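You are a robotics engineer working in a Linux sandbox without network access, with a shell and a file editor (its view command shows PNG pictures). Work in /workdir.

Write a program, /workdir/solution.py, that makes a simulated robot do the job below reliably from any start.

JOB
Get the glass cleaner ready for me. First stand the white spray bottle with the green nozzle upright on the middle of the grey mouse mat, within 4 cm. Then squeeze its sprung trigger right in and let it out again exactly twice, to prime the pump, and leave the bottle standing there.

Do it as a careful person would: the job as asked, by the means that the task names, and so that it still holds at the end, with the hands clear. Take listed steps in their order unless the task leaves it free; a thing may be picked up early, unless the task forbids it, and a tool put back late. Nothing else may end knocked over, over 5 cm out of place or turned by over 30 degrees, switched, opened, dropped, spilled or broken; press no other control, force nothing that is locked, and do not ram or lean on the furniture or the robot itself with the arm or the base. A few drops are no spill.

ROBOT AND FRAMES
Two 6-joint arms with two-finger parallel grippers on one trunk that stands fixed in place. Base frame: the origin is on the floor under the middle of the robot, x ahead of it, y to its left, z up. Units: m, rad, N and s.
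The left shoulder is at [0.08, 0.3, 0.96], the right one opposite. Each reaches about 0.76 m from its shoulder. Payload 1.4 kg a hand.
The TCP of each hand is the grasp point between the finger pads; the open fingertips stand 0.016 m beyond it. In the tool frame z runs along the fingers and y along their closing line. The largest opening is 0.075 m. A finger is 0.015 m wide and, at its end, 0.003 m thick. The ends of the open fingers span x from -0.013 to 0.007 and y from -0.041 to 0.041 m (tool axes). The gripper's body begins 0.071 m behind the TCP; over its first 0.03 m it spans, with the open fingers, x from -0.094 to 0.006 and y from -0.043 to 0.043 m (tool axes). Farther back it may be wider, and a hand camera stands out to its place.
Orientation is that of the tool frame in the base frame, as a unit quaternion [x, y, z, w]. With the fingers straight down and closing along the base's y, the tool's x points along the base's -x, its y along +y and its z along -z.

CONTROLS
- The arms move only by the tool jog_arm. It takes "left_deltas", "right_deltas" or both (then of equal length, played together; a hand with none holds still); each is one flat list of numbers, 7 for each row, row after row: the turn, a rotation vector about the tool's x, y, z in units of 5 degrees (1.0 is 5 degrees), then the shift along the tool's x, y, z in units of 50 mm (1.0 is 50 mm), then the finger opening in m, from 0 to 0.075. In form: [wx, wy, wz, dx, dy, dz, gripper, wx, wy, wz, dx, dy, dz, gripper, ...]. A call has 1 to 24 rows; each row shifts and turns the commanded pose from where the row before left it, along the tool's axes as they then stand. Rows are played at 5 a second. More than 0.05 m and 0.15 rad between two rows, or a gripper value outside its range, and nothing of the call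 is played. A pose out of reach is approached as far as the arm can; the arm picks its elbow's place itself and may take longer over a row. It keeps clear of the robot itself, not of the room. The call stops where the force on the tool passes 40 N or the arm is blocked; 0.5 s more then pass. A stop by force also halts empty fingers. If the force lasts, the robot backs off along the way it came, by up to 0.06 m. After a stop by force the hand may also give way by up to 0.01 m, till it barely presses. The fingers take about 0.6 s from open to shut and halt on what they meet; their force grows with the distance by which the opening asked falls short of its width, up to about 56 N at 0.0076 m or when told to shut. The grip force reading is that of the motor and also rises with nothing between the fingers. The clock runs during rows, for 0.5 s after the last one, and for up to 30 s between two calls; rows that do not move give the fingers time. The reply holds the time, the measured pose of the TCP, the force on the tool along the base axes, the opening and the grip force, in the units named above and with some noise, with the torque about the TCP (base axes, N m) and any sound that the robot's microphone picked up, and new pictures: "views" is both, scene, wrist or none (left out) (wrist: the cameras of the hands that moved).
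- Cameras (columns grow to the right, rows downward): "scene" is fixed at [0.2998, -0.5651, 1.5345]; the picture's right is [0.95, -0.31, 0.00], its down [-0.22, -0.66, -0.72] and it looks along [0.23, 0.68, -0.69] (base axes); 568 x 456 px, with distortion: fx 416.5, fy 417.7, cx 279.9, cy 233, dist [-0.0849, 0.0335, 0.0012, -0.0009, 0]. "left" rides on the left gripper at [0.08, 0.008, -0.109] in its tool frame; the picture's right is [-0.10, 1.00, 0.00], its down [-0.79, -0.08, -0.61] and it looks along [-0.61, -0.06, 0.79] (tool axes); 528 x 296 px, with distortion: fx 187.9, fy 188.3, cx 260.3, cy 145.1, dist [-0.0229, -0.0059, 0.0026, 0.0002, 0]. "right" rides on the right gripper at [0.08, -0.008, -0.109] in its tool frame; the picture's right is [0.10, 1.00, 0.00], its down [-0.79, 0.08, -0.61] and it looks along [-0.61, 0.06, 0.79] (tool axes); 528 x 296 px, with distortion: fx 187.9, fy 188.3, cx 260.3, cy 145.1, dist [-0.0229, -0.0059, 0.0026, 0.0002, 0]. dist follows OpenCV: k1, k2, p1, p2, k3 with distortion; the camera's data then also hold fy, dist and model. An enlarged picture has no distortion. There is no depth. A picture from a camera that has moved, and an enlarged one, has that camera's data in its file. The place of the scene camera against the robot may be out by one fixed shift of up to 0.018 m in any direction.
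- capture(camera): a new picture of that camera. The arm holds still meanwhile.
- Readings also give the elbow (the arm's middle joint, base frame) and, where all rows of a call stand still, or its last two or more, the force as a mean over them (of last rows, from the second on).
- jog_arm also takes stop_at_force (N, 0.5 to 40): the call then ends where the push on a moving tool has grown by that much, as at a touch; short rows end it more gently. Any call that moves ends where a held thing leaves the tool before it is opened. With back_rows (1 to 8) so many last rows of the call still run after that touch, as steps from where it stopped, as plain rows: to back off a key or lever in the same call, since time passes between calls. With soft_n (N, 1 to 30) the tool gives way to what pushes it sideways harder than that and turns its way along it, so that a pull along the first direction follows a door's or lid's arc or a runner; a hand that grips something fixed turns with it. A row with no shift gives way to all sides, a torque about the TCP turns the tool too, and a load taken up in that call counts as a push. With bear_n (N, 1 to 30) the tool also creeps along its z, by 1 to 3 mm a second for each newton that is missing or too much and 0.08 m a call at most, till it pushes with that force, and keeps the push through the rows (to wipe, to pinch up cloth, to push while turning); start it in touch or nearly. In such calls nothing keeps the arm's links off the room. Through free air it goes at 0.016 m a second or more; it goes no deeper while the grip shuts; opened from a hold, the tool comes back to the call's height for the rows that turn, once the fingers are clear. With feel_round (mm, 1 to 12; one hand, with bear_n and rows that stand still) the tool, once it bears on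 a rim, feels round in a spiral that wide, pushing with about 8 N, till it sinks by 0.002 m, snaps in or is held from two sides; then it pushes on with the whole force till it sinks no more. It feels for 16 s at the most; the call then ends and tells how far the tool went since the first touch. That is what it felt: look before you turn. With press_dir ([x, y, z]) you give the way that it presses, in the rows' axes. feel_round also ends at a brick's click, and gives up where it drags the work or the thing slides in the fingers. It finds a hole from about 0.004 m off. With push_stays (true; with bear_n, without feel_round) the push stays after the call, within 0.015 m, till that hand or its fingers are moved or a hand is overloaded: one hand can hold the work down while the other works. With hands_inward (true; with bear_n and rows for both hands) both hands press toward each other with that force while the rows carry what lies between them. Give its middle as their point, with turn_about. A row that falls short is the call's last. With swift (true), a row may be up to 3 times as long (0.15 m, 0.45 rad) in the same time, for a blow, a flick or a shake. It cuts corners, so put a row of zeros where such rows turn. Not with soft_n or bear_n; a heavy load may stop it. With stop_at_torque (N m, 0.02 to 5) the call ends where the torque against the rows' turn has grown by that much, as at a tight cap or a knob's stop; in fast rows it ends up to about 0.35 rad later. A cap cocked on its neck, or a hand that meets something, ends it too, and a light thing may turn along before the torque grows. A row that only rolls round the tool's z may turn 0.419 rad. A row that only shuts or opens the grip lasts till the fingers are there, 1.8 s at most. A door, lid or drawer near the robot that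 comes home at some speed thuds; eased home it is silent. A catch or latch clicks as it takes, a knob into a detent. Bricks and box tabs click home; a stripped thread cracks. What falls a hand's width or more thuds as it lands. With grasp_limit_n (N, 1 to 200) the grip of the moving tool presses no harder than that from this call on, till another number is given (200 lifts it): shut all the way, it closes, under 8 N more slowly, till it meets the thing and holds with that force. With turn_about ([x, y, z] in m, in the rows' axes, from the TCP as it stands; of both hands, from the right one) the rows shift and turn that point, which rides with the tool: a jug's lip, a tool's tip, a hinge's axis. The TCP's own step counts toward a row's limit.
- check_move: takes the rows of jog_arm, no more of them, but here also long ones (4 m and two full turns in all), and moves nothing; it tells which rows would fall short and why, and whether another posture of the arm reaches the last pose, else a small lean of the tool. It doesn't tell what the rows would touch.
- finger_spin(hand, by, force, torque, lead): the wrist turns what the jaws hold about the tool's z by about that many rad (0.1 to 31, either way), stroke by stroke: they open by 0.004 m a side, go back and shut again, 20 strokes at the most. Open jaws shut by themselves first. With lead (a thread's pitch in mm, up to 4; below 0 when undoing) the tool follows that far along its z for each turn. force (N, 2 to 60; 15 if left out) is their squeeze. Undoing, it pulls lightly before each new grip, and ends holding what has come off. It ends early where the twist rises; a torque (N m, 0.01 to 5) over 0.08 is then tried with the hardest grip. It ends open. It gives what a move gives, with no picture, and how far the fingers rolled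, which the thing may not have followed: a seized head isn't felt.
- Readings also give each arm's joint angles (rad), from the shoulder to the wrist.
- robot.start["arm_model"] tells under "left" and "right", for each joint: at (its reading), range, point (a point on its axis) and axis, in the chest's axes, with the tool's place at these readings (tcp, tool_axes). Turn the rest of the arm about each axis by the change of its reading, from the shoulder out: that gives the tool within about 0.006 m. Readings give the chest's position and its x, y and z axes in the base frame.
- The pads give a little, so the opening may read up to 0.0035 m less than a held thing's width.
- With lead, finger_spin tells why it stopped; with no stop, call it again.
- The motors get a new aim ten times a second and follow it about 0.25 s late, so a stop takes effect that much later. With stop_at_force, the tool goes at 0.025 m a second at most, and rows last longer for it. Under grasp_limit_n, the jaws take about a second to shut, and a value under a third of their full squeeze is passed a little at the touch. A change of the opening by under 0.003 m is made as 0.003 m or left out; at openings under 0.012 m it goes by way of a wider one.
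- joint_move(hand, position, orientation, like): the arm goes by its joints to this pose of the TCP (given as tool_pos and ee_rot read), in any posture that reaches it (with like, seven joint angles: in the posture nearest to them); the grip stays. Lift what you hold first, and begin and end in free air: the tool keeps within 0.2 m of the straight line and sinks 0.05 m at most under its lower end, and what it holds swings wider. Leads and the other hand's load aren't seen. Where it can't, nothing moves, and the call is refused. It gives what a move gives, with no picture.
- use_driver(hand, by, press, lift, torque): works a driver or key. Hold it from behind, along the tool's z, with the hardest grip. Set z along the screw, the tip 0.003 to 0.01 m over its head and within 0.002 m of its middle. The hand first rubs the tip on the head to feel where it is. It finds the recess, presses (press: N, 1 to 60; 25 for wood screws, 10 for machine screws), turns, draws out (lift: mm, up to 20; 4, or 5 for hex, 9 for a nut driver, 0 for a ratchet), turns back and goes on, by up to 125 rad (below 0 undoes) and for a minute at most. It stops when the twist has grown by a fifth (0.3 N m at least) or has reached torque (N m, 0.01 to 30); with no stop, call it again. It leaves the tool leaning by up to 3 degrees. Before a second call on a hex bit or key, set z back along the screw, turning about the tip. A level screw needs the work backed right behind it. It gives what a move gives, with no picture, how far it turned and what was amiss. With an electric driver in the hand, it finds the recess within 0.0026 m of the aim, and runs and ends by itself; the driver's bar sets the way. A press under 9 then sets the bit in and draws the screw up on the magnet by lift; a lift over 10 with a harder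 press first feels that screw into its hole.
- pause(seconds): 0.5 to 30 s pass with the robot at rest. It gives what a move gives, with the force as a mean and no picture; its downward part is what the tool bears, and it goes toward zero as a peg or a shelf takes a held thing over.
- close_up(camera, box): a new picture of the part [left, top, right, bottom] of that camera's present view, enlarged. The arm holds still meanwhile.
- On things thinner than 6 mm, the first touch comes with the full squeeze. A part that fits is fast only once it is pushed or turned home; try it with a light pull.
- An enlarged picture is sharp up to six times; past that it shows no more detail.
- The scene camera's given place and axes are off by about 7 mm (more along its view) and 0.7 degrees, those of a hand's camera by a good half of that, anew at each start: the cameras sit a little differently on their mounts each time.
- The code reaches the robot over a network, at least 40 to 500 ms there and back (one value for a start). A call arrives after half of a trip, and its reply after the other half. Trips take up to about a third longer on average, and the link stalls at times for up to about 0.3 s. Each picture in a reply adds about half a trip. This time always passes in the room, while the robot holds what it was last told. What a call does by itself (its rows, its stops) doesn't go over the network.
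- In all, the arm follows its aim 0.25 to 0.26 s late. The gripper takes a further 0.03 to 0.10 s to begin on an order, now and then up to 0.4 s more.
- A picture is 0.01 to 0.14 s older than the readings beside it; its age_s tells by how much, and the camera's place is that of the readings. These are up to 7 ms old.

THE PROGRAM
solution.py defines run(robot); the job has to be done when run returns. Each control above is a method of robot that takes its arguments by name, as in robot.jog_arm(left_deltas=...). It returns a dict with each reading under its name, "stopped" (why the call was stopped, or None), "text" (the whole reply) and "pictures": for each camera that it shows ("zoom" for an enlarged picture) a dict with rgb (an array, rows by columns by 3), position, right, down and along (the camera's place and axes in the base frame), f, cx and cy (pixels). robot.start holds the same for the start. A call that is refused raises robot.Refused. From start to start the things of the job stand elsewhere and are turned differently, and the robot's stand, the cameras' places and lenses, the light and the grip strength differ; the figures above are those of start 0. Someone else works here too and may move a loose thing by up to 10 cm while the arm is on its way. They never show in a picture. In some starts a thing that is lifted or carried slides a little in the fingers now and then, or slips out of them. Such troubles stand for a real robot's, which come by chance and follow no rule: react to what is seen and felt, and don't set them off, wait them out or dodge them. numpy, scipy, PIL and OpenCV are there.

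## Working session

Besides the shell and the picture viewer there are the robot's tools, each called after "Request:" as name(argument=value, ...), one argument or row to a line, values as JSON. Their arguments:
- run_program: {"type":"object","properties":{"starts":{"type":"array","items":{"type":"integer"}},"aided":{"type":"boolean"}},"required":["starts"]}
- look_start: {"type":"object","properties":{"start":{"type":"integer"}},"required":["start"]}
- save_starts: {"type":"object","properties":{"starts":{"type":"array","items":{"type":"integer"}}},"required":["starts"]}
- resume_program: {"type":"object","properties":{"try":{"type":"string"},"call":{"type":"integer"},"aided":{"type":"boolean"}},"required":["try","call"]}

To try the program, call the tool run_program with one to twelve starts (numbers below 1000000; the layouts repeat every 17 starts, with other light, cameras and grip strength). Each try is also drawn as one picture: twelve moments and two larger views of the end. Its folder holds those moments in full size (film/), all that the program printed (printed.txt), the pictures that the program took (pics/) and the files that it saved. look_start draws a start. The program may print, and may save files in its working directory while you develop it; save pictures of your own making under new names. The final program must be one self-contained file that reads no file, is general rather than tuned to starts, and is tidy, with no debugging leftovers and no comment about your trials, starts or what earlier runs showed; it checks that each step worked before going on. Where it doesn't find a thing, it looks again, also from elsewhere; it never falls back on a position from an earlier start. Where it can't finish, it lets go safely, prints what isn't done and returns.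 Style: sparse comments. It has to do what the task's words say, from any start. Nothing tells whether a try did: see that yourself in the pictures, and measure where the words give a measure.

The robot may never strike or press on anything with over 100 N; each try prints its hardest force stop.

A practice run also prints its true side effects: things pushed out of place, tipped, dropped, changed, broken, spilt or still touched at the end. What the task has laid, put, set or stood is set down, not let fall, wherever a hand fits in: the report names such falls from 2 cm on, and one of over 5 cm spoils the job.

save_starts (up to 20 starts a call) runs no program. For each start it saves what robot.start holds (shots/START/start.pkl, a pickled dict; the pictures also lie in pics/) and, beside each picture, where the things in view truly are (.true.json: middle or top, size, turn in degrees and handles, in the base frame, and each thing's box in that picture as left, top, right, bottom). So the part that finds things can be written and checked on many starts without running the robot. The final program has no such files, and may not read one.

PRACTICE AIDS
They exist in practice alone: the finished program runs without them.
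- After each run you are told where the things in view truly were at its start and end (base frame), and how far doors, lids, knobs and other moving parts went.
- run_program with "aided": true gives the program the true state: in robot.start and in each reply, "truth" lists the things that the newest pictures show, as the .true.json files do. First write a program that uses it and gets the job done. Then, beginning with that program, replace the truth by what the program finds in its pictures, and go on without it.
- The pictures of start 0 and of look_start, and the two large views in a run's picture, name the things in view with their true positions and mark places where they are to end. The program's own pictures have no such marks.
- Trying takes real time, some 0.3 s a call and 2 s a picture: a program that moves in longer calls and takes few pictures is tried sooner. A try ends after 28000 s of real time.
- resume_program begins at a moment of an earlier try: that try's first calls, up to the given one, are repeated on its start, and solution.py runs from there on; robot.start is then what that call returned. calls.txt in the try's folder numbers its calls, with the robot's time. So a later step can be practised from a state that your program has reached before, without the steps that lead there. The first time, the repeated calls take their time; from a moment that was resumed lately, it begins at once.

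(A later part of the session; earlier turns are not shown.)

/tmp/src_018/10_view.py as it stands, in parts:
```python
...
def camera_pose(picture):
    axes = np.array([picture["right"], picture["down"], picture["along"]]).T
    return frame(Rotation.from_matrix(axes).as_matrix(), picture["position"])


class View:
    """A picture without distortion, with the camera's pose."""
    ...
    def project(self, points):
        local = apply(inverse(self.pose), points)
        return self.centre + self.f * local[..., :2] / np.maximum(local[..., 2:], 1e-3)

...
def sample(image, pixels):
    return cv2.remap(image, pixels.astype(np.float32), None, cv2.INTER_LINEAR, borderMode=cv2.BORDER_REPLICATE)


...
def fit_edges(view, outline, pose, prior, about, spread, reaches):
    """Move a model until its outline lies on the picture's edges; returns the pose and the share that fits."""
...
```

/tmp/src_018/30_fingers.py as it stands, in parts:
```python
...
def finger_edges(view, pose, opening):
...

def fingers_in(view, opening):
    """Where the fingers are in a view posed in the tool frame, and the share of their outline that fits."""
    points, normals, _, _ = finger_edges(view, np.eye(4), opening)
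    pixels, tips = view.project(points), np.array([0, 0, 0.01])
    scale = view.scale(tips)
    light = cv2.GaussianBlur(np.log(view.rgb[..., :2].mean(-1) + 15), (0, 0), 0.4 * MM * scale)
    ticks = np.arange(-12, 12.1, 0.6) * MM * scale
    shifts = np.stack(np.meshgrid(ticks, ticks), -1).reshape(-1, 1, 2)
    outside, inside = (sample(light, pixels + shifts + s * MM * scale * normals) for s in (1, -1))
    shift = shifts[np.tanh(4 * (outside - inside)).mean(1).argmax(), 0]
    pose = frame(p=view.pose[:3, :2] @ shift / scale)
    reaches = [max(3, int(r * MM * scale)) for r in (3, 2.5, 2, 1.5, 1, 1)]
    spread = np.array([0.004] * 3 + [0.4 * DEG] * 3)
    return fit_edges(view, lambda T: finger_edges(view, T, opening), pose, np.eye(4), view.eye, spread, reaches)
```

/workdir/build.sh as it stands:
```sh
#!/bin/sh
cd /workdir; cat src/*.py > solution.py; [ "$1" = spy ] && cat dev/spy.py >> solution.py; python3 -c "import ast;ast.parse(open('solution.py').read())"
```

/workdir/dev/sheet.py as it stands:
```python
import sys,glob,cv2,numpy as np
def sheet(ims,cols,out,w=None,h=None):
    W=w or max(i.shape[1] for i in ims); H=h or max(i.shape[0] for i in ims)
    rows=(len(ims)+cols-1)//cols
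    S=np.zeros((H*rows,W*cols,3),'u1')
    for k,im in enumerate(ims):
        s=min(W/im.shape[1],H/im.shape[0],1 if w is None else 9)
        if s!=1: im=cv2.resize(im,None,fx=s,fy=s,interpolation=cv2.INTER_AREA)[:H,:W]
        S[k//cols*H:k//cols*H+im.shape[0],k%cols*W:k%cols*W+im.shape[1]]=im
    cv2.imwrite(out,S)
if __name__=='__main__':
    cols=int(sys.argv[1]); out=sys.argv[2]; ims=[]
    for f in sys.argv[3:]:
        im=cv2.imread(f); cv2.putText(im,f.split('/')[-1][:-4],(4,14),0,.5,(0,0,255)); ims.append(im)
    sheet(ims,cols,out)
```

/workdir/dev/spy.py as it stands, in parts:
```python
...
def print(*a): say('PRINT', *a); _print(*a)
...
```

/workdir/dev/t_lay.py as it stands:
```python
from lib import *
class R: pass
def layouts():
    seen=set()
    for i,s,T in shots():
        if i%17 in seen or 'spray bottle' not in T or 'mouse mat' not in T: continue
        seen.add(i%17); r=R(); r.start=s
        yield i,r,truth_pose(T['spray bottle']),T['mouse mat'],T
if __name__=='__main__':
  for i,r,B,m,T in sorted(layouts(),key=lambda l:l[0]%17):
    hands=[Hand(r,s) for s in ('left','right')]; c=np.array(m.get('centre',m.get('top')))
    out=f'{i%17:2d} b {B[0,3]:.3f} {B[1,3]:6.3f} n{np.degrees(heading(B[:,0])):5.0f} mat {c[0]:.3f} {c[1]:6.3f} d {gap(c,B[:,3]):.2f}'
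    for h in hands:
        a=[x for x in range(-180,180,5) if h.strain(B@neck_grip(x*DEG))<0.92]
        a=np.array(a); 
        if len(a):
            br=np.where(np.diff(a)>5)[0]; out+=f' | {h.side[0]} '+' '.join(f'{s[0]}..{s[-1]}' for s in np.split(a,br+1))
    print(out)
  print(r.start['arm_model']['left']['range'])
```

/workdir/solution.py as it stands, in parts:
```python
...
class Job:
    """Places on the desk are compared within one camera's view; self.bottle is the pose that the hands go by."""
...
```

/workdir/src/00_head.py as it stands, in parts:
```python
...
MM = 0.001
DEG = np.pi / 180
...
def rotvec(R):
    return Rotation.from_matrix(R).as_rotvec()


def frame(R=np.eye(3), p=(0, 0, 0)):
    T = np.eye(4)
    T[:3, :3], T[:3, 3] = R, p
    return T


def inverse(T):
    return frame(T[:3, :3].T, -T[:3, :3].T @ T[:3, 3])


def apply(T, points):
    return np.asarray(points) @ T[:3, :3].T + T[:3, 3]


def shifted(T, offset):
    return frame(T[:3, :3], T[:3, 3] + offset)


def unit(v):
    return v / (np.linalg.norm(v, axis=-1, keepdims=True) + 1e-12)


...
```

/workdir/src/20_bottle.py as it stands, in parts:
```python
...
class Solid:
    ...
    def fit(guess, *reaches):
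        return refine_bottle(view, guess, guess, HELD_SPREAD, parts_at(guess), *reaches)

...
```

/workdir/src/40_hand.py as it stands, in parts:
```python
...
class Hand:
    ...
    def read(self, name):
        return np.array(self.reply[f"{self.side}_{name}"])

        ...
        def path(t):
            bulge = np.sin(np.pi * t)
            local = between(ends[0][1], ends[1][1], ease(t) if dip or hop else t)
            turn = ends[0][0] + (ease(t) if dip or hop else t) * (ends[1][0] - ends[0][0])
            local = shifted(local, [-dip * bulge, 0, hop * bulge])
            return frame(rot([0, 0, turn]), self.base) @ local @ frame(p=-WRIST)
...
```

```bash
cd /workdir; cat runs/037_start2009/spy.txt | cut -c1-170 | head -120; cat dev/t_noise.py; cat dev/t_plan.py
```

```text
#1 t5 l n22 p [ 279.9  611.6 1039.3] F [ 2.   1.2 -0.3] w74.9/75 f0   
#2 t10 r n22 p [ 278.  -612.3 1038.2] F [ 3.7 -1.7  0.3] w74.9/75 f0   
#3   true [ 692. -116.  935.] yaw 30.0 tilt 0 trig -0.0 mat [498.  96.]
  afar 0.89 [ 695.  -113.5  803. ] 31
  mat 0.95 [501.1  92.9 802.5] 106
plan left grip -65 turn 20 from [ 695.  -113.5  803. ] 31
#4   true [ 692. -116.  935.] yaw 30.0 tilt 0 trig -0.0 mat [498.  96.]
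  fingers 0.91 [-2.2  1.1  4.6]
#5 t18 l n24 p [ 586.1  208.2 1002.9] F [-1.9  0.7  0.5] w56.2/56 f0   
#6 t21 l n12 p [557.8 -17.5 990.9] F [-3.7  3.5 -1.7] w56.2/56 f0   
#7   true [ 692. -116.  935.] yaw 30.0 tilt 0 trig -0.0 mat [498.  96.]
  near 0.84
  locate [ 712.7 -120.7  787.3] 31 hand [186.2  -1.9 203.6] yaw -65.0 pitch -6.6 roll 0.2 lean [-2.1 -0.3]
#8 t26 l n10 p [624.9 -62.2 974.7] F [-5.   3.5  1.2] w56.2/56 f0   
#9   true [ 692. -116.  935.] yaw 30.0 tilt 0 trig -0.0 mat [498.  96.]
  track 0.81 hand [102.   -1.2 183.3] yaw -64.6 pitch -5.7 roll 0.1
  locate [ 710.2 -118.7  790.6] 30 hand [102.3  -1.2 184.1] yaw -64.6 pitch -5.2 roll 0.1 lean [-3.  -0.4]
#10 t29 l n10 p [669.5 -91.9 975.1] F [-6.6  3.9  0.6] w56.2/56 f0   
#11   true [ 692. -116.  935.] yaw 30.0 tilt 0 trig -0.0 mat [498.  96.]
  track 0.75 hand [ 48.1  -2.6 184.4] yaw -65.1 pitch -4.0 roll -0.1
  locate [ 710.4 -117.2  790.8] 30 hand [ 48.1  -2.6 184.3] yaw -65.1 pitch -4.1 roll -0.0 lean [-2.8 -0.5]
#12 t32 l n8 p [ 705.8 -114.1  952.9] F [-5.1  2.1  0.4] w56.2/56 f0   
#13   true [ 695. -118.  936.] yaw 30.0 tilt 1 trig -0.0 mat [498.  96.]
  track 0.60 hand [ 20.6  -0.7 180.4] yaw -64.9 pitch 0.9 roll -1.0
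  locate [ 722.8 -125.3  772.6] 30 hand [ 20.3  -0.5 180.3] yaw -64.9 pitch 0.4 roll -0.7 lean [-1.8 -1. ]
#14 t35 l n8 p [ 714.1 -119.7  955.8] F [ 3.6 -2.4 -0.7] w56.2/56 f1   
PRINT Starting again: the left arm did not get through: row 7 (row 7: the arm is stretched; short by 0.004 m and 0.0 rad)
#15 t39 l n16 p [631.9 -64.3 949.9] F [-3.5  1.4 -2.2] w56.2/56 f0   
#16 t44 l n24 p [ 519.8  485.9 1012.3] F [ 4.   1.1 -0.4] w56.2/56 f0   
#17 t48 l n17 p [ 280.8  612.3 1034.6] F [2.8 0.1 1.5] w56.2/56 f0   
#18   true [ 690. -116.  935.] yaw 28.0 tilt 0 trig -0.0 mat [498.  96.]
  afar 0.89 [ 693.2 -113.2  803. ] 28
  mat 1.12 [501.1  92.8 802.5] 106
plan left grip -80 turn 60 from [ 693.2 -113.2  803. ] 28
#19 t56 l n24 p [607.9 171.6 997.6] F [-4.8  0.5  1.6] w56.2/56 f0   
#20 t58 l n9 p [591.3  19.3 989.9] F [-3.5  0.7  0.7] w56.2/56 f0   
#21   true [ 690. -116.  935.] yaw 28.0 tilt 0 trig -0.0 mat [498.  96.]
  near 0.85
  locate [ 708.4 -121.5  792.6] 29 hand [183.1  -3.5 197.3] yaw -80.1 pitch -5.6 roll 0.9 lean [-3.5 -0.8]
#22 t63 l n10 p [641.5 -40.5 981.1] F [-5.4  3.1  1. ] w56.2/56 f0   
#23   true [ 690. -116.  935.] yaw 28.0 tilt 0 trig -0.0 mat [498.  96.]
  track 0.84 hand [102.6  -3.2 187.8] yaw -79.9 pitch -4.6 roll 0.2
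  locate [ 707.2 -119.4  793.2] 28 hand [102.6  -3.2 187.9] yaw -79.9 pitch -4.6 roll 0.1 lean [-3.6 -0.7]
#24 t67 l n10 p [677.5 -79.6 979. ] F [-7.   4.2  1.6] w56.2/56 f0   
#25   true [ 690. -116.  935.] yaw 28.0 tilt 0 trig -0.0 mat [498.  96.]
  track 0.82 hand [ 49.5   1.2 186.3] yaw -80.0 pitch -3.6 roll -0.1
  locate [ 706.9 -119.2  792.9] 28 hand [ 49.3   1.2 186.1] yaw -80.0 pitch -3.8 roll -0.2 lean [-3.2 -0.6]
#26 t69 l n8 p [ 698.7 -112.2  946.9] F [ 4.2 -2.1 -4.3] w56.2/56 f0   
PRINT Starting again: the left arm did not get through: row 7 (row 7: the arm is stretched; short by 0.003 m and 0.0 rad)
#27 t73 l n16 p [640.3 -40.1 954.8] F [ 0.1 -0.8 -2. ] w56.2/56 f0   
#28 t79 l n24 p [ 497.9  511.6 1016.5] F [ 5.   2.7 -0.8] w56.2/56 f0   
#29 t83 l n15 p [ 282.8  615.2 1038.4] F [ 1.7  2.5 -0.3] w56.2/56 f0   
#30   true [ 687. -115.  935.] yaw 31.0 tilt 0 trig -0.0 mat [498.  96.]
  afar 0.89 [ 689.8 -113.   803. ] 31
  mat 1.12 [501.1  92.9 802.5] 106
plan right grip -65 turn 60 from [ 689.8 -113.   803. ] 31
#31   true [ 687. -115.  935.] yaw 31.0 tilt 0 trig -0.0 mat [498.  96.]
  fingers 1.00 [ 3.7 -1.2 -6.5]
#32 t91 r n24 p [ 459.2 -353.5 1003.1] F [-4.7 -2.6  1.4] w56.2/56 f0   
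#33 t95 r n17 p [591.  -48.  995.7] F [-4.2 -5.1  1.2] w56.2/56 f0   
#34   true [ 687. -115.  935.] yaw 31.0 tilt 0 trig -0.0 mat [498.  96.]
  near 0.85
  locate [ 687.4 -116.   798.2] 30 hand [118.    3.2 197.5] yaw -63.9 pitch -4.8 roll 0.6 lean [-0.2 -0.9]
#35 t98 r n5 p [599.1 -55.1 982.4] F [-5.7 -2.8 -0.5] w56.2/56 f0   
#36   true [ 687. -115.  935.] yaw 31.0 tilt 0 trig -0.0 mat [498.  96.]
  track 0.86 hand [108.3   1.  179.6] yaw -64.7 pitch -5.6 roll -1.3
  locate [ 687.9 -118.8  799.8] 30 hand [109.3   1.2 182.6] yaw -64.7 pitch -4.0 roll -1.0 lean [-0.4 -1.5]
#37 t102 r n11 p [645.9 -88.3 985.5] F [-4.8 -3.6  1.1] w56.2/56 f0   
#38   true [ 687. -115.  935.] yaw 31.0 tilt 0 trig -0.0 mat [498.  96.]
  track 0.79 hand [ 50.5  -0.3 184.2] yaw -65.0 pitch -4.9 roll -0.4
  locate [ 687.6 -117.6  800.6] 30 hand [ 51.   -0.2 184.9] yaw -65.0 pitch -4.0 roll -0.2 lean [-0.6 -1.9]
#39 t105 r n8 p [ 684.3 -114.8  985. ] F [-7.4 -4.7  1.3] w56.2/56 f0   
#40   true [ 687. -115.  935.] yaw 31.0 tilt 0 trig -0.0 mat [498.  96.]
  track 0.80 hand [  3.5  -0.6 183.5] yaw -65.1 pitch -5.0 roll -0.1
  locate [ 687.8 -116.6  801.4] 30 hand [  3.9  -0.5 183.6] yaw -65.1 pitch -4.3 roll -0.0 lean [-1.1 -2. ]
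#41   true [ 687. -115.  935.] yaw 31.0 tilt 0 trig -0.0 mat [498.  96.]
  afar 0.87 [ 689.8 -112.9  803. ] 31
  mat 1.12 [501.1  92.8 802.5] 106
  way [-188.7  205.6   -0. ]
plan right grip -65 turn 60 from [ 687.8 -116.6  801.4] 30
#42 t108 r n2 p [ 685.  -114.8  985.3] F [-4.9 -2.6  1.1] w30.2/0 f60   
#43   true [ 687. -115.  935.] yaw 31.0 tilt 0 trig -0.0 mat [498.  96.]
  slid 0.75 hand [  4.2  -0.4 182.4] yaw -64.2 pitch -5.0 roll 0.1
  held foot [ 687.2 -115.5  802.9] tilt [ 0.5 -0.5] off [0. 0. 0.]
#44 t112 r n4 p [ 685.1 -114.9  986.5] F [-6.8 -4.2 -2.2] w30.2/0 f59   
#45 t117 r n24 p [ 499.8   85.1 1009.2] F [-1.2 -2.4  2.7] w32.4/0 f59   
#46   true [500.  82. 941.] yaw 91.0 tilt 8 trig -0.0 mat [498.  96.]
  slid 0.70 hand [ 10.4   0.3 196.8] yaw -67.0 pitch -14.7 roll 2.8
  held foot [489.6  73.4 812.8] tilt [5.8 4.5] off [-2.9  5.4 10.4]
#47 t127 r n4 p [ 483.2   67.  1004.9] F [ 0.3 -0.1  2.7] w32.4/0 f59   
#48   true [488.  71. 939.] yaw 91.0 tilt 1 trig -0.0 mat [498.  96.]
  slid 0.73 hand [ 11.1   0.2 196.3] yaw -67.1 pitch -14.1 roll 3.0
  held foot [491.4  71.8 808.6] tilt [ 0.6 -0.2] off [-3.3  2.5  4.6]
#49   true [488.  71. 939.] yaw 91.0 tilt 1 trig -0.0 mat [498.  96.]
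  afar 0.90 [489.8  65.2 803. ] 92
  mat 0.99 [500.2  94.8 802.4] 106
  way [10.4 29.6 -0. ]
#50 t134 r n5 p [ 483.4   66.6 1004.4] F [ 0.5  0.1 -0.7] w39.6/39 f0   
#51 t138 r n16 p [ 395.4   32.5 1004.8] F [ 3.   2.4 -2.6] w39.6/39 f0   
#52 t143 r n24 p [ 399.2 -460.6 1033.3] F [ 3.7  0.4 -0.9] w39.6/39 f0   
#53 t147 r n17 p [ 271.3 -610.5 1039.4] F [-1.6  2.7 -0.5] w39.6/39 f0   
#54   true [486.  69. 938.] yaw 93.0 tilt 0 trig -0.0 mat [498.  96.]
  afar 0.89 [489.8  64.7 803. ] 93
  mat 0.99 [500.5  93.9 802.4] 106
plan right grip -80 turn 30 from [489.8  64.7 803. ] 93
#55 t155 r n24 p [ 386.3 -146.2  998.7] F [-3.4 -4.6  0.5] w55.8/56 f0   
#56 t158 r n13 p [332.1  21.1 993.5] F [-0.8 -3.7  1. ] w55.8/56 f0   
#57   true [486.  69. 938.] yaw 93.0 tilt 0 trig -0.0 mat [498.  96.]
  near 0.78
  locate [493.5  66.2 807.4] 93 hand [167.5  -7.1 186.1] yaw -79.9 pitch -5.3 roll -0.5 lean [-2.1 -3.3]
#58 t162 r n8 p [389.3  42.7 993.2] F [-3.1 -2.4  1.2] w55.8/56 f0   
#59   true [486.  69. 938.] yaw 93.0 tilt 0 trig -0.0 mat [498.  96.]
  track 0.82 hand [105.    1.1 184.4] yaw -79.5 pitch -5.4 roll -0.5
  locate [492.2  65.1 807.9] 92 hand [105.3   1.2 185.3] yaw -79.5 pitch -4.9 roll -0.3 lean [-2.5 -3.7]
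#60 t166 r n10 p [442.3  56.2 992.4] F [-4.  -3.7 -1. ] w55.8/56 f0   
#61   true [486.  69. 938.] yaw 93.0 tilt 0 trig -0.0 mat [498.  96.]
  track 0.78 hand [ 50.1   0.9 184.3] yaw -79.7 pitch -3.0 roll -0.2
  locate [491.3  66.2 808.3] 92 hand [ 50.    0.9 184.1] yaw -79.7 pitch -3.3 roll -0.2 lean [-2.1 -3.5]
#62 t169 r n8 p [486.6  65.5 995.5] F [-3.9 -3.6  1. ] w55.8/56 f0   
#63   true [486.  69. 938.] yaw 93.0 tilt 0 trig -0.0 mat [498.  96.]
from t_lay import *
from collections import Counter
rng=np.random.default_rng(0)
for i,r,B,m,T in sorted(layouts(),key=lambda l:l[0]%17):
    j=Job(r); c=Counter()
    for k in range(24):
        e=np.r_[rng.normal(0,0.011,2),0]
        j.bottle=shifted(B,e); j.mat=shifted(frame(p=m.get('centre',m.get('top'))),e)
        h,a,turn=j.carry_plan(j.hands,np.arange(-100,101,5)*DEG); c[f'{h.side[0]}{a/DEG:.0f}']+=1
    print(i%17,dict(c))
from t_lay import *
for i,r,B,m,T in sorted(layouts(),key=lambda l:l[0]%17):
    j=Job(r); j.bottle=B; j.mat=frame(p=m.get('centre',m.get('top'))); t=time.time()
    h,a,turn=j.carry_plan(j.hands,np.arange(-100,101,5)*DEG); E=standing(j.mat[:3,3],heading(B[:,0])+turn); c,h2,side=j.squeeze_plan(E); g=neck_grip(a)
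    print(f'{i%17:2d} {h.side:5s} grip {a/DEG:4.0f} turn {turn/DEG:3.0f} pick hd {heading((B@g)[:,2])/DEG:4.0f} st {h.strain(B@g):.2f} {h.strain(drawn_back(B@g,.16)):.2f} place hd {heading((E@g)[:,2])/DEG:4.0f} st {h.strain(E@g):.2f} {h.strain(drawn_back(E@g,.11)):.2f} | {h2.side:5s} {side:2d} hd {heading((E@trigger_grip(side))[:,2])/DEG:4.0f} cost {c:.2f} st {h2.strain(drawn_back(E@trigger_grip(side),.16)):.2f} t {time.time()-t:.1f}')
```

```bash
cd /workdir; ./build.sh spy; cat >> solution.py <<'EOF'

_lg = Job.let_go
def _stop(self):
    if self.busy is not None:
        for cam in ('scene', self.busy.side): self.robot.capture(camera=cam)
        raise SystemError('end')
Job.let_go = _stop
EOF
```

```text
(no output)
```

Request:
run_program(
  starts=[3400],
  aided=true,
)

```text
start 3400: the program ran to its end; ended at 52 s after 25 calls; force stops 0; side effects: glass spray is still touched; picture: runs/041_start3400/film.png
truly, at the start (base frame, m): spray bottle middle [0.736, 0.059, 0.935], turned 117.0 degrees; mouse mat middle [0.511, 0.288, 0.802], turned -109.0 degrees; spray bottle trigger middle [0.753, 0.026, 1.025], turned to -0.0 degrees (shut 0.0, open 20.0); yellow order book cover middle [0.651, 0.251, 0.63], turned to -0.0 degrees (shut 0.0, open 185.0); mobile phone middle [0.75, 0.258, 0.805], turned -115.0 degrees; yellow order book middle [0.647, 0.25, 0.625], turned -6.0 degrees; dial middle [0.78, 0.49, 0.848], turned to 0.0 degrees (shut 0.0, open 355.0); timer middle [0.78, 0.49, 0.817], turned -100.0 degrees
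truly, at the end (base frame, m): spray bottle middle [0.509, 0.286, 0.938], turned 140.0 degrees; mouse mat middle [0.511, 0.288, 0.802], turned -108.0 degrees; spray bottle trigger middle [0.538, 0.263, 1.029], turned to -0.0 degrees (shut 0.0, open 20.0); mobile phone middle [0.75, 0.258, 0.805], turned -115.0 degrees; dial middle [0.78, 0.49, 0.848], turned to 0.0 degrees (shut 0.0, open 355.0); timer middle [0.78, 0.49, 0.817], turned -100.0 degrees; yellow order book cover middle [0.651, 0.251, 0.63], turned to -0.0 degrees (shut 0.0, open 185.0); yellow order book middle [0.647, 0.25, 0.625], turned -6.0 degrees
truly, parts that move: spray bottle trigger turns from 0 (shut) to 20 (open) degrees: -0 at the start, -0 to -0 on the way, -0 at the end; yellow order book cover turns from 0 (shut) to 185 (open) degrees: -0 at the start, -0 to -0 on the way, -0 at the end; dial turns from 0 (shut) to 355 (open) degrees: 0 at the start, 0 to 0 on the way, 0 at the end; tablet cover turns from 0 (shut) to 180 (open) degrees: -0 at the start, -0 to -0 on the way, -0 at the end; red hardback notebook cover turns from 0 (shut) to 185 (open) degrees: -0 at the start, -0 to -0 on the way, -0 at the end; lilac notebook cover turns from 0 (shut) to 180 (open) degrees: 0 at the start, 0 to 0 on the way, 0 at the end; white notebook cover turns from 0 (shut) to 180 (open) degrees: 0 at the start, 0 to 0 on the way, 0 at the end; maroon notebook cover turns from 0 (shut) to 180 (open) degrees: 0 at the start, 0 to 0 on the way, 0 at the end
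self.let_go()
    ~~~~~~~~~~~^^
  File "solution.py", line 1149, in _stop
    raise SystemError('end')
SystemError: end
```

```bash
cd /workdir; cp dev/final_v3.py solution.py; cut -c1-170 runs/041_start3400/spy.txt | head -70
```

```text
#1 t5 l n22 p [ 279.9  611.5 1039.2] F [2.2 2.1 1.4] w75.1/75 f0   
#2 t10 r n22 p [ 280.2 -611.  1038.7] F [ 1.1 -0.9  0.5] w75.1/75 f0   
#3   true [736.  59. 935.] yaw -63.0 tilt 0 trig -0.0 mat [511. 288.]
  afar 0.85 [726.2  50.5 803. ] -64
  mat 0.98 [508.7 281.2 802.7] 71
plan left grip 65 turn 20 from [726.2  50.5 803. ] -64
#4   true [736.  59. 935.] yaw -63.0 tilt 0 trig -0.0 mat [511. 288.]
  fingers 0.44 [8.  9.3 2.5]
#5 t18 l n24 p [582.2 198.  994.4] F [-4.9  2.4  1.7] w55.9/56 f0   
#6 t21 l n9 p [561.2  50.2 987.5] F [-3.   2.5  0.6] w55.9/56 f0   
#7   true [736.  59. 935.] yaw -63.0 tilt 0 trig -0.0 mat [511. 288.]
  fingers 0.43 [ 9.   8.4 -1.4]
#8   true [736.  59. 935.] yaw -63.0 tilt 0 trig -0.0 mat [511. 288.]
  near 0.87
  locate [721.9  65.9 817.5] -65 hand [161.1 -11.5 170. ] yaw 66.0 pitch -3.1 roll 1.5 lean [1.6 0.3]
#9 t25 l n7 p [ 615.6   64.6 1003.7] F [-4.4  2.1  0.3] w55.9/56 f0   
#10   true [736.  59. 935.] yaw -63.0 tilt 0 trig -0.0 mat [511. 288.]
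  track 0.86 hand [103.3  -2.8 191.3] yaw 63.6 pitch -2.9 roll 0.4
  locate [718.6  68.6 813.6] -63 hand [103.   -2.8 190.1] yaw 63.6 pitch -3.5 roll 0.5 lean [2.5 0.1]
#11 t28 l n10 p [668.   65.7 998.5] F [-4.9  2.5  1.3] w55.9/56 f0   
#12   true [736.  59. 935.] yaw -63.0 tilt 0 trig -0.0 mat [511. 288.]
  track 0.74 hand [ 49.7  -0.6 186.4] yaw 64.3 pitch -3.2 roll -0.5
  locate [717.4  67.8 812.5] -62 hand [ 49.5  -0.5 186. ] yaw 64.3 pitch -3.7 roll -0.2 lean [ 3.1 -0.5]
#13 t31 l n8 p [711.8  66.5 998. ] F [-9.9  5.5  1.1] w55.9/56 f0   
#14   true [736.  59. 935.] yaw -63.0 tilt 0 trig -0.0 mat [511. 288.]
  track 0.72 hand [  9.4   0.4 182.4] yaw 64.3 pitch -1.8 roll -0.5
  locate [720.7  66.3 815.7] -62 hand [  8.8   0.6 182.3] yaw 64.3 pitch -2.8 roll -0.2 lean [ 4.6 -1. ]
#15   true [736.  59. 935.] yaw -63.0 tilt 0 trig -0.0 mat [511. 288.]
  afar 0.82 [732.4  57.1 803. ] -63
  mat 0.80 [509.6 281.7 803. ] 70
  way [-222.8  224.5   -0. ]
plan left grip 64 turn 20 from [720.7  66.3 815.7] -62
#16 t36 l n2 p [712.4  61.6 999. ] F [-4.   1.5  0.9] w32.9/0 f55   
#17   true [736.  59. 935.] yaw -63.0 tilt 0 trig -0.0 mat [511. 288.]
  slid 0.80 hand [  4.4  -6.6 187.5] yaw 62.4 pitch -2.0 roll 0.2
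  held foot [718.5  67.5 811.5] tilt [-0.6  0.2] off [0. 0. 0.]
#18 t39 l n5 p [ 714.5   62.5 1001.4] F [-12.6   4.5  -1.2] w32.6/0 f53   
#19 t44 l n24 p [ 495.6  288.1 1013. ] F [-1.4 -0.4  3.2] w29.2/0 f46   
#20   true [517. 290. 940.] yaw -40.0 tilt 4 trig -0.0 mat [511. 288.]
  slid 0.75 hand [  5.8  -6.5 199.9] yaw 63.3 pitch -8.9 roll -0.7
  held foot [484.3 290.6 813.2] tilt [4.  1.7] off [ 2.2 -4.9 10.7]
#21 t47 l n3 p [ 482.5  282.4 1010.7] F [2.3 0.  1.5] w29.2/0 f46   
#22   true [509. 286. 938.] yaw -40.0 tilt 1 trig -0.0 mat [511. 288.]
  slid 0.73 hand [  5.6  -6.8 200.3] yaw 63.8 pitch -8.6 roll -0.5
  held foot [482.2 290.1 810.4] tilt [0.7 0.2] off [-0.9 -0.1  2.4]
#23   true [509. 286. 938.] yaw -40.0 tilt 1 trig -0.0 mat [511. 288.]
  afar 0.86 [504.4 279.2 803. ] -43
  mat 0.95 [508.8 282.4 802.9] 71
  way [ 4.4  3.2 -0. ]
#24   true [509. 286. 938.] yaw -40.0 tilt 1 trig -0.0 mat [511. 288.]
#25   true [509. 286. 938.] yaw -40.0 tilt 1 trig -0.0 mat [511. 288.]
Traceback (most recent call last):
  File "solution.py", line 1140, in run
    try: _run(Spy(robot))
         ~~~~^^^^^^^^^^^^
  File "solution.py", line 1082, in run
    if job.step():
       ~~~~~~~~^^
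  File "solution.py", line 1064, in step
    self.place()
    ~~~~~~~~~~^^
  File "solution.py", line 1026, in place
    self.let_go()
    ~~~~~~~~~~~^^
  File "solution.py", line 1149, in _stop
    raise SystemError('end')
SystemError: end

PRINT self.let_go()
    ~~~~~~~~~~~^^
```

```bash
cd /workdir; cat dev/lib.py; cat src/10_view.py; grep -h "fingers" runs/0[23]*/spy.txt | awk '{print $2}' | sort | uniq -c | head -30; grep -H "fingers 0.[0-7]" runs/0[23]*/spy.txt
```

```text
import glob,pickle,json,time,sys
exec(''.join(open(f).read() for f in sorted(glob.glob('/workdir/src/*.py'))))
from sheet import sheet
np.set_printoptions(precision=3,suppress=True,linewidth=170)
def truth_pose(b):
    nz=np.radians(b['yaw']+180); n=np.array([np.cos(nz),np.sin(nz),0]); p=np.array(b['centre'])-0.003*n; p[2]-=.135
    return frame(rot([0,0,nz]),p)
def draw(view,pose,parts=None,half=None,out=340,flip=False):
    im=np.clip(255*(view.rgb/255)**.8,0,255).astype('u1')[...,::-1].copy()
    if pose is None: return cv2.resize(im,(out,out))
    c=apply(pose,COLLAR); half=half or 0.075*view.scale(c); m=view.project(c); k=out/(2*half)
    A=np.array([[k,0,out/2-k*m[0]],[0,k,out/2-k*m[1]]]); im=cv2.warpAffine(im,A,(out,out),flags=cv2.INTER_CUBIC)
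    P,N,S,W=silhouette(parts or BOTTLE,view,pose)
    for p,s in zip(view.project(apply(pose,P)),S):
        q=(p-m)*k+out/2; cv2.circle(im,(int(q[0]*16),int(q[1]*16)),12,(0,0,255) if s else (255,0,255),-1,cv2.LINE_AA,4)
    return im[::-1,::-1].copy() if flip else im
def logs(tag):
    for f in sorted(glob.glob('/workdir/runs/005_*/log.pkl')):
        d=pickle.load(open(f,'rb'))
        for e in d['log']:
            if e['tag']==tag: yield f.split('/')[3][9:],e,d
def shots():
    for i in sorted(int(p.split('/')[-1]) for p in glob.glob('/workdir/shots/*')):
        s=pickle.load(open(f'/workdir/shots/{i}/start.pkl','rb')); T={}
        for c in ['scene','left','right']:
            for t in json.load(open(f'/workdir/shots/{i}/pics/000_{c}.true.json'))['things']: T.setdefault(t['name'],t)
        yield i,s,T
def perr(pose,true):
    return np.r_[(apply(pose,COLLAR)-apply(true,COLLAR))*1000,np.degrees(rotvec(pose[:3,:3]@true[:3,:3].T))]
# ---------------------------------------------------------------- pictures

def camera_pose(picture):
    axes = np.array([picture["right"], picture["down"], picture["along"]]).T
    return frame(Rotation.from_matrix(axes).as_matrix(), picture["position"])


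class View:
    """A picture without distortion, with the camera's pose."""

    def __init__(self, picture, pose=None):
        self.f = np.array([picture["f"], picture.get("fy", picture["f"])], float)
        self.centre = np.array([picture["cx"], picture["cy"]], float)
        self.pose = camera_pose(picture) if pose is None else pose
        self.eye = self.pose[:3, 3]
        rgb = np.asarray(picture["rgb"], np.uint8)
        if picture.get("dist") is not None:
            K = np.array([[self.f[0], 0, self.centre[0]], [0, self.f[1], self.centre[1]], [0, 0, 1]])
            rgb = cv2.undistort(rgb, K, np.asarray(picture["dist"], float))
        self.size = np.array(rgb.shape[1::-1])
        self.rgb = cv2.GaussianBlur(rgb.astype(np.float32), (0, 0), 0.7)
        r, g, b = cv2.split(np.log(self.rgb + 10))
        green = [g - (1 - k) * r - k * b for k in (0.22, 0.42)]
        green = np.minimum(*(x - np.median(x) for x in green))
        self.teal = np.clip((green - 0.04) / 0.12, 0, 1) * (self.rgb[..., 0] < 225)

    def project(self, points):
        local = apply(inverse(self.pose), points)
        return self.centre + self.f * local[..., :2] / np.maximum(local[..., 2:], 1e-3)

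    def rays(self, pixels):
        flat = (np.asarray(pixels, float) - self.centre) / self.f
        return unit(np.concatenate([flat, np.ones_like(flat[..., :1])], -1) @ self.pose[:3, :3].T)

    def scale(self, point):
        """Pixels per metre at a point."""
        return self.f[0] / max(apply(inverse(self.pose), point)[2], 0.02)

    def shows(self, pixels):
        return np.all((pixels > 2) & (pixels < self.size - 3), axis=-1)


def sample(image, pixels):
    return cv2.remap(image, pixels.astype(np.float32), None, cv2.INTER_LINEAR, borderMode=cv2.BORDER_REPLICATE)


def find_edges(view, pixels, normals, teal_side, reach):
    """Offset along each normal to the best edge, and how clear that edge is (0 to 1)."""
    steps = np.arange(-reach - 3, reach + 4)
    line = pixels[:, None] + steps[:, None] * normals[:, None]
    colour, teal = sample(view.rgb, line), sample(view.teal, line)
    change = np.linalg.norm(colour[:, 4:-2] - colour[:, 2:-4], axis=-1)
    contrast = change / (colour[:, 3:-3].mean(-1) + 25)
    fall = np.clip((teal[:, :-6] - teal[:, 6:]) * teal_side[:, None], 0, 1)
    strength = np.tanh(contrast * 5) * np.where(teal_side[:, None] != 0, 0.7 + 0.3 * fall, 1)
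    padded = np.pad(change, ((0, 0), (1, 1)), constant_values=np.inf)
    peak = (change >= padded[:, :-2]) & (change > padded[:, 2:])
    score = strength * peak * np.exp(-0.7 * (steps[3:-3] / reach) ** 2)
    rows, best = np.arange(len(pixels)), np.clip(score.argmax(1), 1, 2 * reach - 1)
    a, b, c = (change[rows, best + k] for k in (-1, 0, 1))
    fine = np.clip(0.5 * (c - a) / np.maximum(2 * b - a - c, 1e-3), -0.5, 0.5)
    return best - reach + fine, (strength * peak)[rows, best]


def fit_edges(view, outline, pose, prior, about, spread, reaches):
    """Move a model until its outline lies on the picture's edges; returns the pose and the share that fits."""
    share = 0.0
    for reach in reaches:
        points, normals, teal_side, weight = outline(pose)
        if len(points) < 12:
            return pose, 0.0
        pixels = view.project(apply(pose, points))
        offsets, clarity = find_edges(view, pixels, normals, teal_side, reach)
        targets = pixels + offsets[:, None] * normals
        for _ in range(4):
            world, pivot = apply(pose, points), apply(pose, about)
            pixels = view.project(world)
            miss = ((targets - pixels) * normals).sum(1)
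            slope = np.stack([((view.project(world + 1e-5 * e) - pixels) * normals).sum(1) for e in np.eye(3)], 1) / 1e-5
            J = np.hstack([slope, np.cross(world - pivot, slope)])
            w = 0.3 * weight * clarity / (1 + (miss / (0.25 * reach)) ** 2) / max(1.0, 0.1 * reach) ** 2
            drift = np.r_[apply(prior, about) - pivot, rotvec(prior[:3, :3] @ pose[:3, :3].T)]
            step = np.linalg.solve((J.T * w) @ J + np.diag(spread ** -2.0), (J.T * w) @ miss + drift / spread ** 2)
            R = rot(step[3:]) @ pose[:3, :3]
            pose = frame(R, pivot + step[:3] - R @ about)
        share = np.average(clarity / (1 + (miss / 1.5) ** 4), weights=weight)
    return pose, share


      1 0.48
      1 0.49
      1 0.59
      1 0.91
      3 0.92
      7 0.93
      7 0.94
      2 0.95
      5 0.96
      7 0.97
      1 0.98
     12 0.99
     33 1.00
runs/027_start21/spy.txt:  fingers 0.49 [-7.1  0.2  3.3]
runs/028_start21/spy.txt:  fingers 0.48 [-7.   0.4  2.5]
runs/028_start21/spy.txt:  fingers 0.59 [-1.2  2.8 -2.1]
```

```bash
cd /workdir; ls runs/041_start3400/pics; python3 -c "
from PIL import Image
ims=[Image.open(f'runs/041_start3400/pics/{n}.png').convert('RGB') for n in ['000_left','006_zoom','010_zoom','000_right']]
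W=Image.new('RGB',(1056*2//2+528,600*1))
W=Image.new('RGB',(1584,888))
for k,i in enumerate(ims):
    W.paste(i.resize((792,444)),((k%2)*792,(k//2)*444))
W.save('/tmp/c3400.png')
"
```

```text
000_left.json
000_left.png
000_right.json
000_right.png
000_scene.json
000_scene.png
005_scene.json
005_scene.png
006_zoom.json
006_zoom.png
010_zoom.json
010_zoom.png
011_zoom.json
011_zoom.png
014_zoom.json
014_zoom.png
016_zoom.json
016_zoom.png
019_zoom.json
019_zoom.png
020_scene.json
020_scene.png
022_zoom.json
022_zoom.png
027_zoom.json
027_zoom.png
029_zoom.json
029_zoom.png
030_scene.json
030_scene.png
031_scene.json
031_scene.png
032_left.json
032_left.png
```

View /tmp/c3400.png

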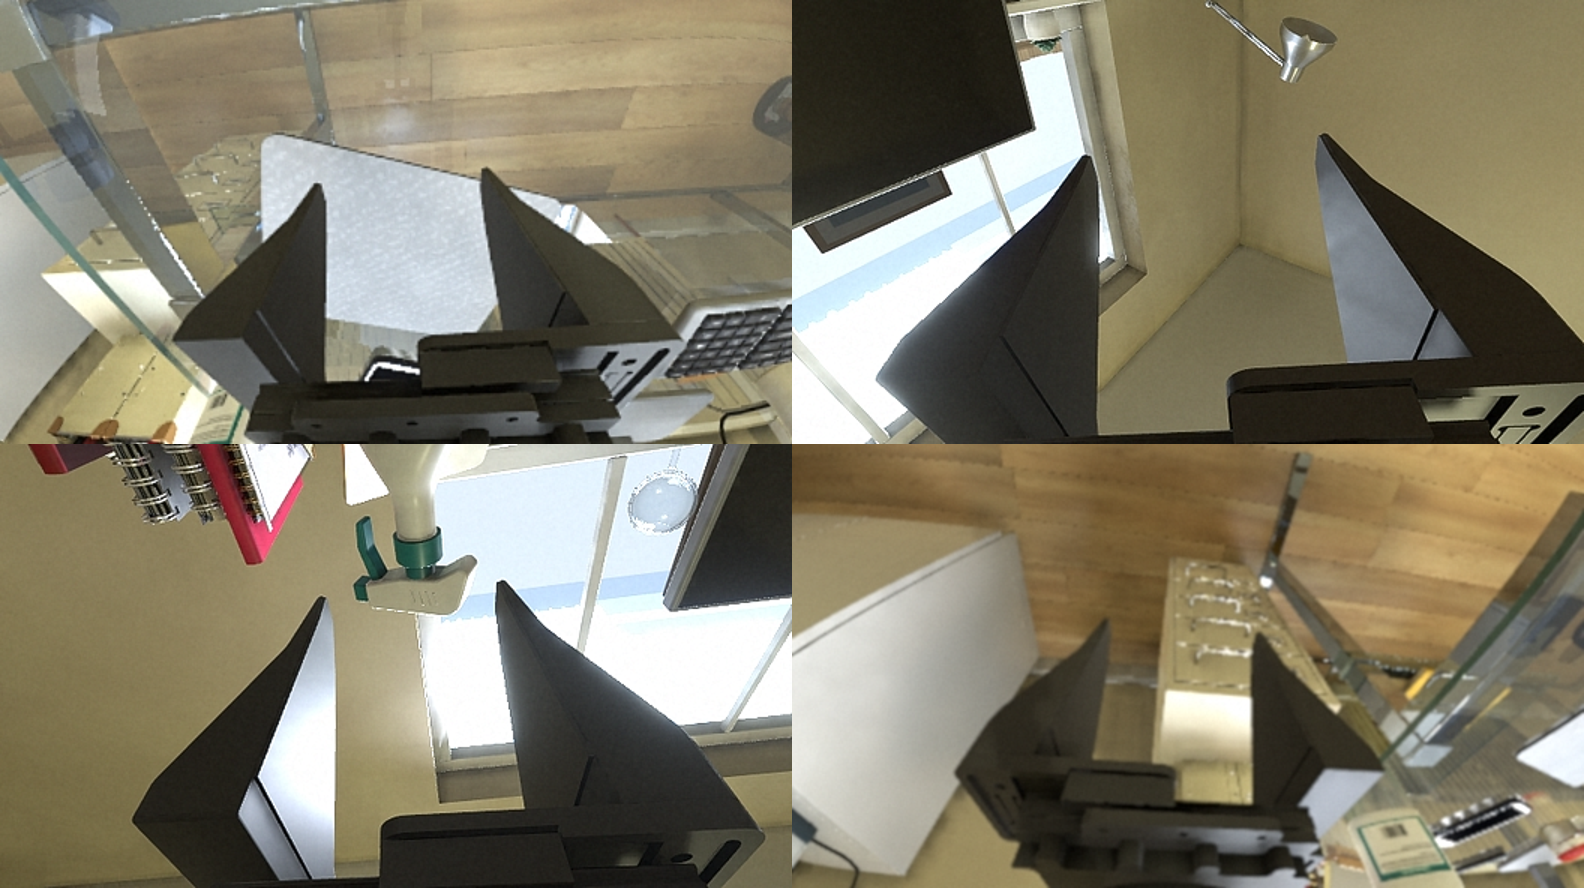

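```bash
cd /workdir/dev; cat > t_fing.py <<'EOF'
from lib import *
import os
def cases():
    if os.path.exists('/tmp/fing.pkl'): return pickle.load(open('/tmp/fing.pkl','rb'))
    out=[]
    for f in sorted(glob.glob('/workdir/runs/0[2-9]*/log.pkl')):
        L=pickle.load(open(f,'rb'))
        if not isinstance(L,list): continue
        last=None
        for e in L:
            if 'r' not in e: continue
            if e['name']=='jog_arm': last=e['r']
            if e['name']=='close_up' and e['kw']['camera']!='scene' and 'pose' not in e and last is not None:
                s=e['kw']['camera']; pic=e['r']['pictures']['zoom']
                pose=frame(Rotation.from_quat(last[s+'_ee_rot']).as_matrix(),last[s+'_tool_pos'])
                out.append((f.split('/')[3]+f' #{e["n"]} {s}',pic,inverse(pose)@camera_pose(pic),last[s+'_grip_width']))
    pickle.dump(out,open('/tmp/fing.pkl','wb')); return out
def overlay(v,T,w):
    im=v.rgb.astype('u1')[...,::-1].copy(); im=np.clip(255*(im/255)**.6,0,255).astype('u1')
    P,*_=finger_edges(v,T,w)
    for p in v.project(apply(T,P)): cv2.circle(im,(int(p[0]*16),int(p[1]*16)),14,(0,0,255),-1,cv2.LINE_AA,4)
    return im
if __name__=='__main__':
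    ims=[];R=[]
    for name,pic,m,w in cases():
        v=View(pic,m); t=time.time(); T,s=fingers_in(v,w); R.append(np.r_[T[:3,3]*1000,np.degrees(rotvec(T[:3,:3])),s])
        if s<0.9: print(name,f'{s:.2f}',R[-1],f'{time.time()-t:.2f}'); ims.append(overlay(v,T,w))
    R=np.array(R); print(len(R),R.std(0),np.abs(R).max(0),R[:,-1].min(),time.time()-t)
    if ims:
        ims=ims[:6]+[ims[0]*0]*(6-len(ims[:6])); cv2.imwrite('/tmp/o.png',np.vstack([np.hstack(ims[:3]),np.hstack(ims[3:])]))
EOF
python3 t_fing.py
```

```text
027_start21 #4 left 0.52 [-6.926 -0.35   4.06  -0.088 -0.057  0.02   0.524] 0.02
028_start21 #8 left 0.59 [-0.813  2.369 -1.961 -0.111 -0.169  0.021  0.589] 0.02
028_start21 #11 left 0.84 [-2.65   1.208  0.872 -0.19  -0.494  0.118  0.84 ] 0.03
028_start21 #15 left 0.68 [-3.395 -3.656  0.787  0.388 -0.017 -0.309  0.677] 0.03
028_start21 #21 right 0.90 [ 1.169  1.412  5.509 -0.331  0.092  0.284  0.896] 0.03
028_start6 #7 left 0.90 [-3.637 -1.723  4.881  0.233 -0.038 -0.065  0.895] 0.02
033_start7 #4 right 0.47 [ 8.887 -2.342 -2.128  0.073  0.11  -0.005  0.466] 0.02
037_start20 #30 left 0.86 [ 4.356  0.456  1.016  0.006  0.182 -0.102  0.856] 0.02
037_start20 #36 left 0.79 [ 2.997  0.621  3.084  0.422  0.326 -0.48   0.785] 0.03
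037_start20 #63 left 0.89 [ 4.332  0.432  1.533  0.059  0.17  -0.137  0.889] 0.02
037_start20 #69 left 0.75 [ 3.182  0.349  2.642  0.428  0.332 -0.481  0.75 ] 0.03
037_start20 #95 left 0.87 [ 4.407  0.569  1.441  0.069  0.196 -0.159  0.867] 0.02
037_start20 #159 left 0.88 [ 4.72   0.441  0.81   0.054  0.173 -0.028  0.88 ] 0.02
037_start20 #191 left 0.87 [ 4.547  0.306  1.203  0.019  0.131 -0.092  0.872] 0.02
037_start20 #325 left 0.88 [ 4.721  0.35   0.752 -0.023  0.046 -0.047  0.882] 0.03
037_start20 #383 left 0.88 [ 4.509 -0.244  1.268  0.066  0.16  -0.115  0.881] 0.02
037_start20 #389 left 0.88 [ 4.754  0.637  0.582 -0.057  0.019 -0.105  0.881] 0.03
037_start20 #415 left 0.89 [ 4.42   0.224  1.121  0.159  0.19  -0.044  0.889] 0.02
038_start19 #86 left 0.89 [ 0.88  -1.865 -4.579  0.232 -0.332  0.055  0.893] 0.03
041_start3400 #4 left 0.46 [ 9.58   8.082  0.969 -0.286  0.154 -0.039  0.459] 0.02
041_start3400 #7 left 0.40 [ 9.146  8.539  1.619 -0.178  0.157 -0.108  0.4  ] 0.02
171 [3.225 1.942 3.451 0.203 0.162 0.172 0.092] [9.58  8.539 8.911 0.528 0.494 0.571 1.   ] 0.39954730950342826 0.02777266502380371
```

View /tmp/o.png

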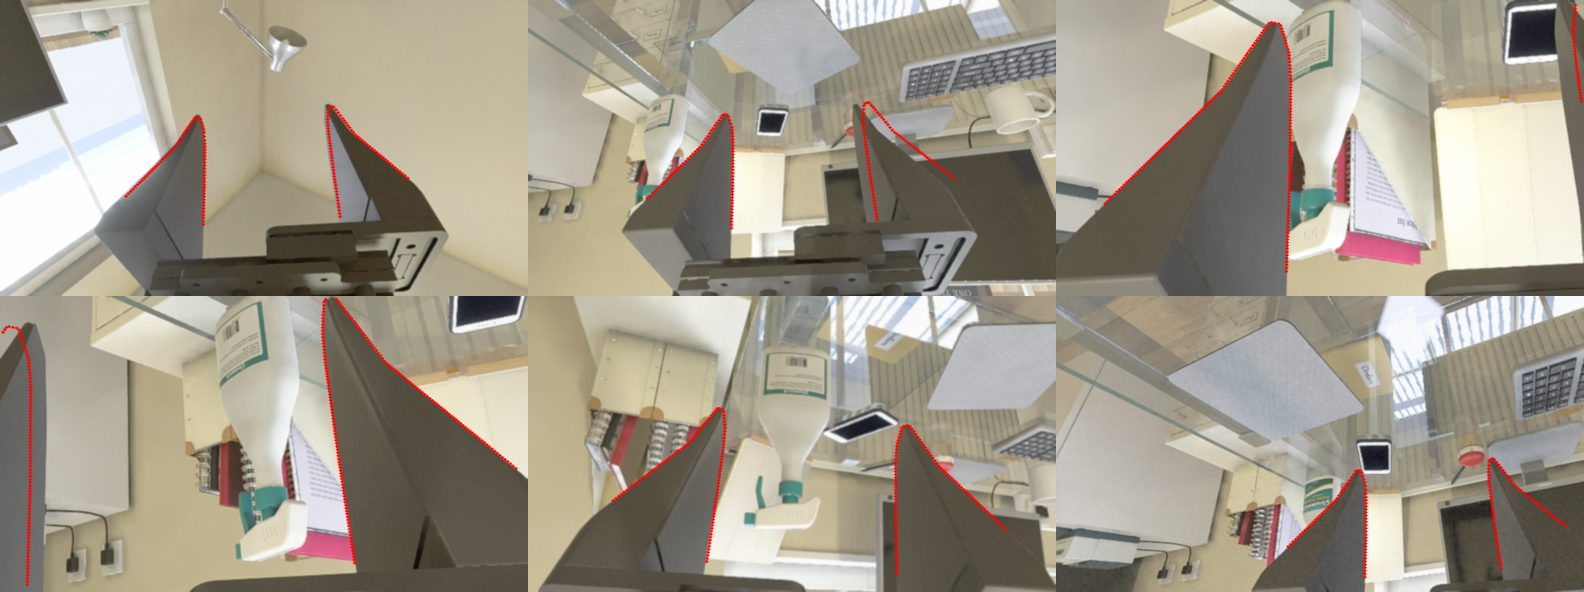

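```bash
cd /workdir; python3 - <<'EOF'
p='src/30_fingers.py'; s=open(p).read()
a=s.index('def fingers_in'); 
s=s[:a]+'''def fingers_in(view, opening):
    """Where the fingers are in a view posed in the tool frame, and the share of their outline that fits."""
    def outline(pose):
        return finger_edges(view, pose, opening)

    tips = np.array([0, 0, 0.01])
    scale = view.scale(tips)
    light = cv2.GaussianBlur(np.log(view.rgb[..., :2].mean(-1) + 15), (0, 0), 0.4 * MM * scale)
    ticks = np.arange(-18, 18.1, 0.75) * MM * scale
    shifts = np.stack(np.meshgrid(ticks, ticks), -1).reshape(-1, 1, 2)
    reaches = [max(3, int(r * MM * scale)) for r in (3, 2.5, 2, 1.5, 1, 1)]
    spread = np.array([0.006] * 3 + [0.4 * DEG] * 3)
    fits = []
    for farther in np.arange(-16, 17, 4) * MM:
        pose = frame(p=farther * unit(tips - view.eye))
        points, normals, _, _ = outline(pose)
        pixels = view.project(apply(pose, points)) + shifts
        outside, inside = (sample(light, pixels + s * MM * scale * normals) for s in (1, -1))
        shift = shifts[np.tanh(4 * (outside - inside)).mean(1).argmax(), 0]
        pose = shifted(pose, view.pose[:3, :2] @ shift / scale)
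        fits.append(fit_edges(view, outline, pose, np.eye(4), view.eye, spread, reaches))
    return max(fits, key=lambda fit: fit[1])


'''
open(p,'w').write(s)
EOF
cd dev; python3 t_fing.py
```

```text
028_start21 #21 right 0.90 [ 1.148  1.423  5.548 -0.324  0.068  0.294  0.897] 0.25
037_start20 #30 left 0.86 [ 4.359  0.457  0.991  0.008  0.155 -0.101  0.856] 0.19
037_start20 #36 left 0.79 [ 2.975  0.627  3.107  0.414  0.295 -0.473  0.786] 0.22
037_start20 #63 left 0.89 [ 4.111  0.464  2.156  0.015  0.152 -0.17   0.892] 0.18
037_start20 #69 left 0.75 [ 3.164  0.355  2.659  0.418  0.302 -0.477  0.75 ] 0.22
037_start20 #95 left 0.89 [ 3.573  0.785  3.555 -0.144  0.119 -0.141  0.894] 0.19
037_start20 #159 left 0.89 [ 4.663  0.447  0.97   0.045  0.152 -0.049  0.888] 0.19
037_start20 #191 left 0.87 [ 4.54   0.307  1.2    0.02   0.101 -0.097  0.873] 0.18
037_start20 #325 left 0.88 [ 4.714  0.347  0.744 -0.029  0.023 -0.057  0.882] 0.26
037_start20 #383 left 0.90 [ 4.319 -0.219  1.838  0.044  0.153 -0.173  0.896] 0.19
037_start20 #389 left 0.88 [ 4.746  0.635  0.568 -0.059 -0.003 -0.115  0.883] 0.23
037_start20 #415 left 0.90 [ 4.424  0.223  1.102  0.159  0.162 -0.043  0.896] 0.19
038_start19 #86 left 0.89 [ 0.895 -1.872 -4.606  0.22  -0.321  0.038  0.894] 0.21
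171 [3.526 1.834 3.961 0.195 0.155 0.168 0.041] [11.658  7.178 10.908  0.529  0.465  0.564  1.   ] 0.7497903535377843 0.18807029724121094
```

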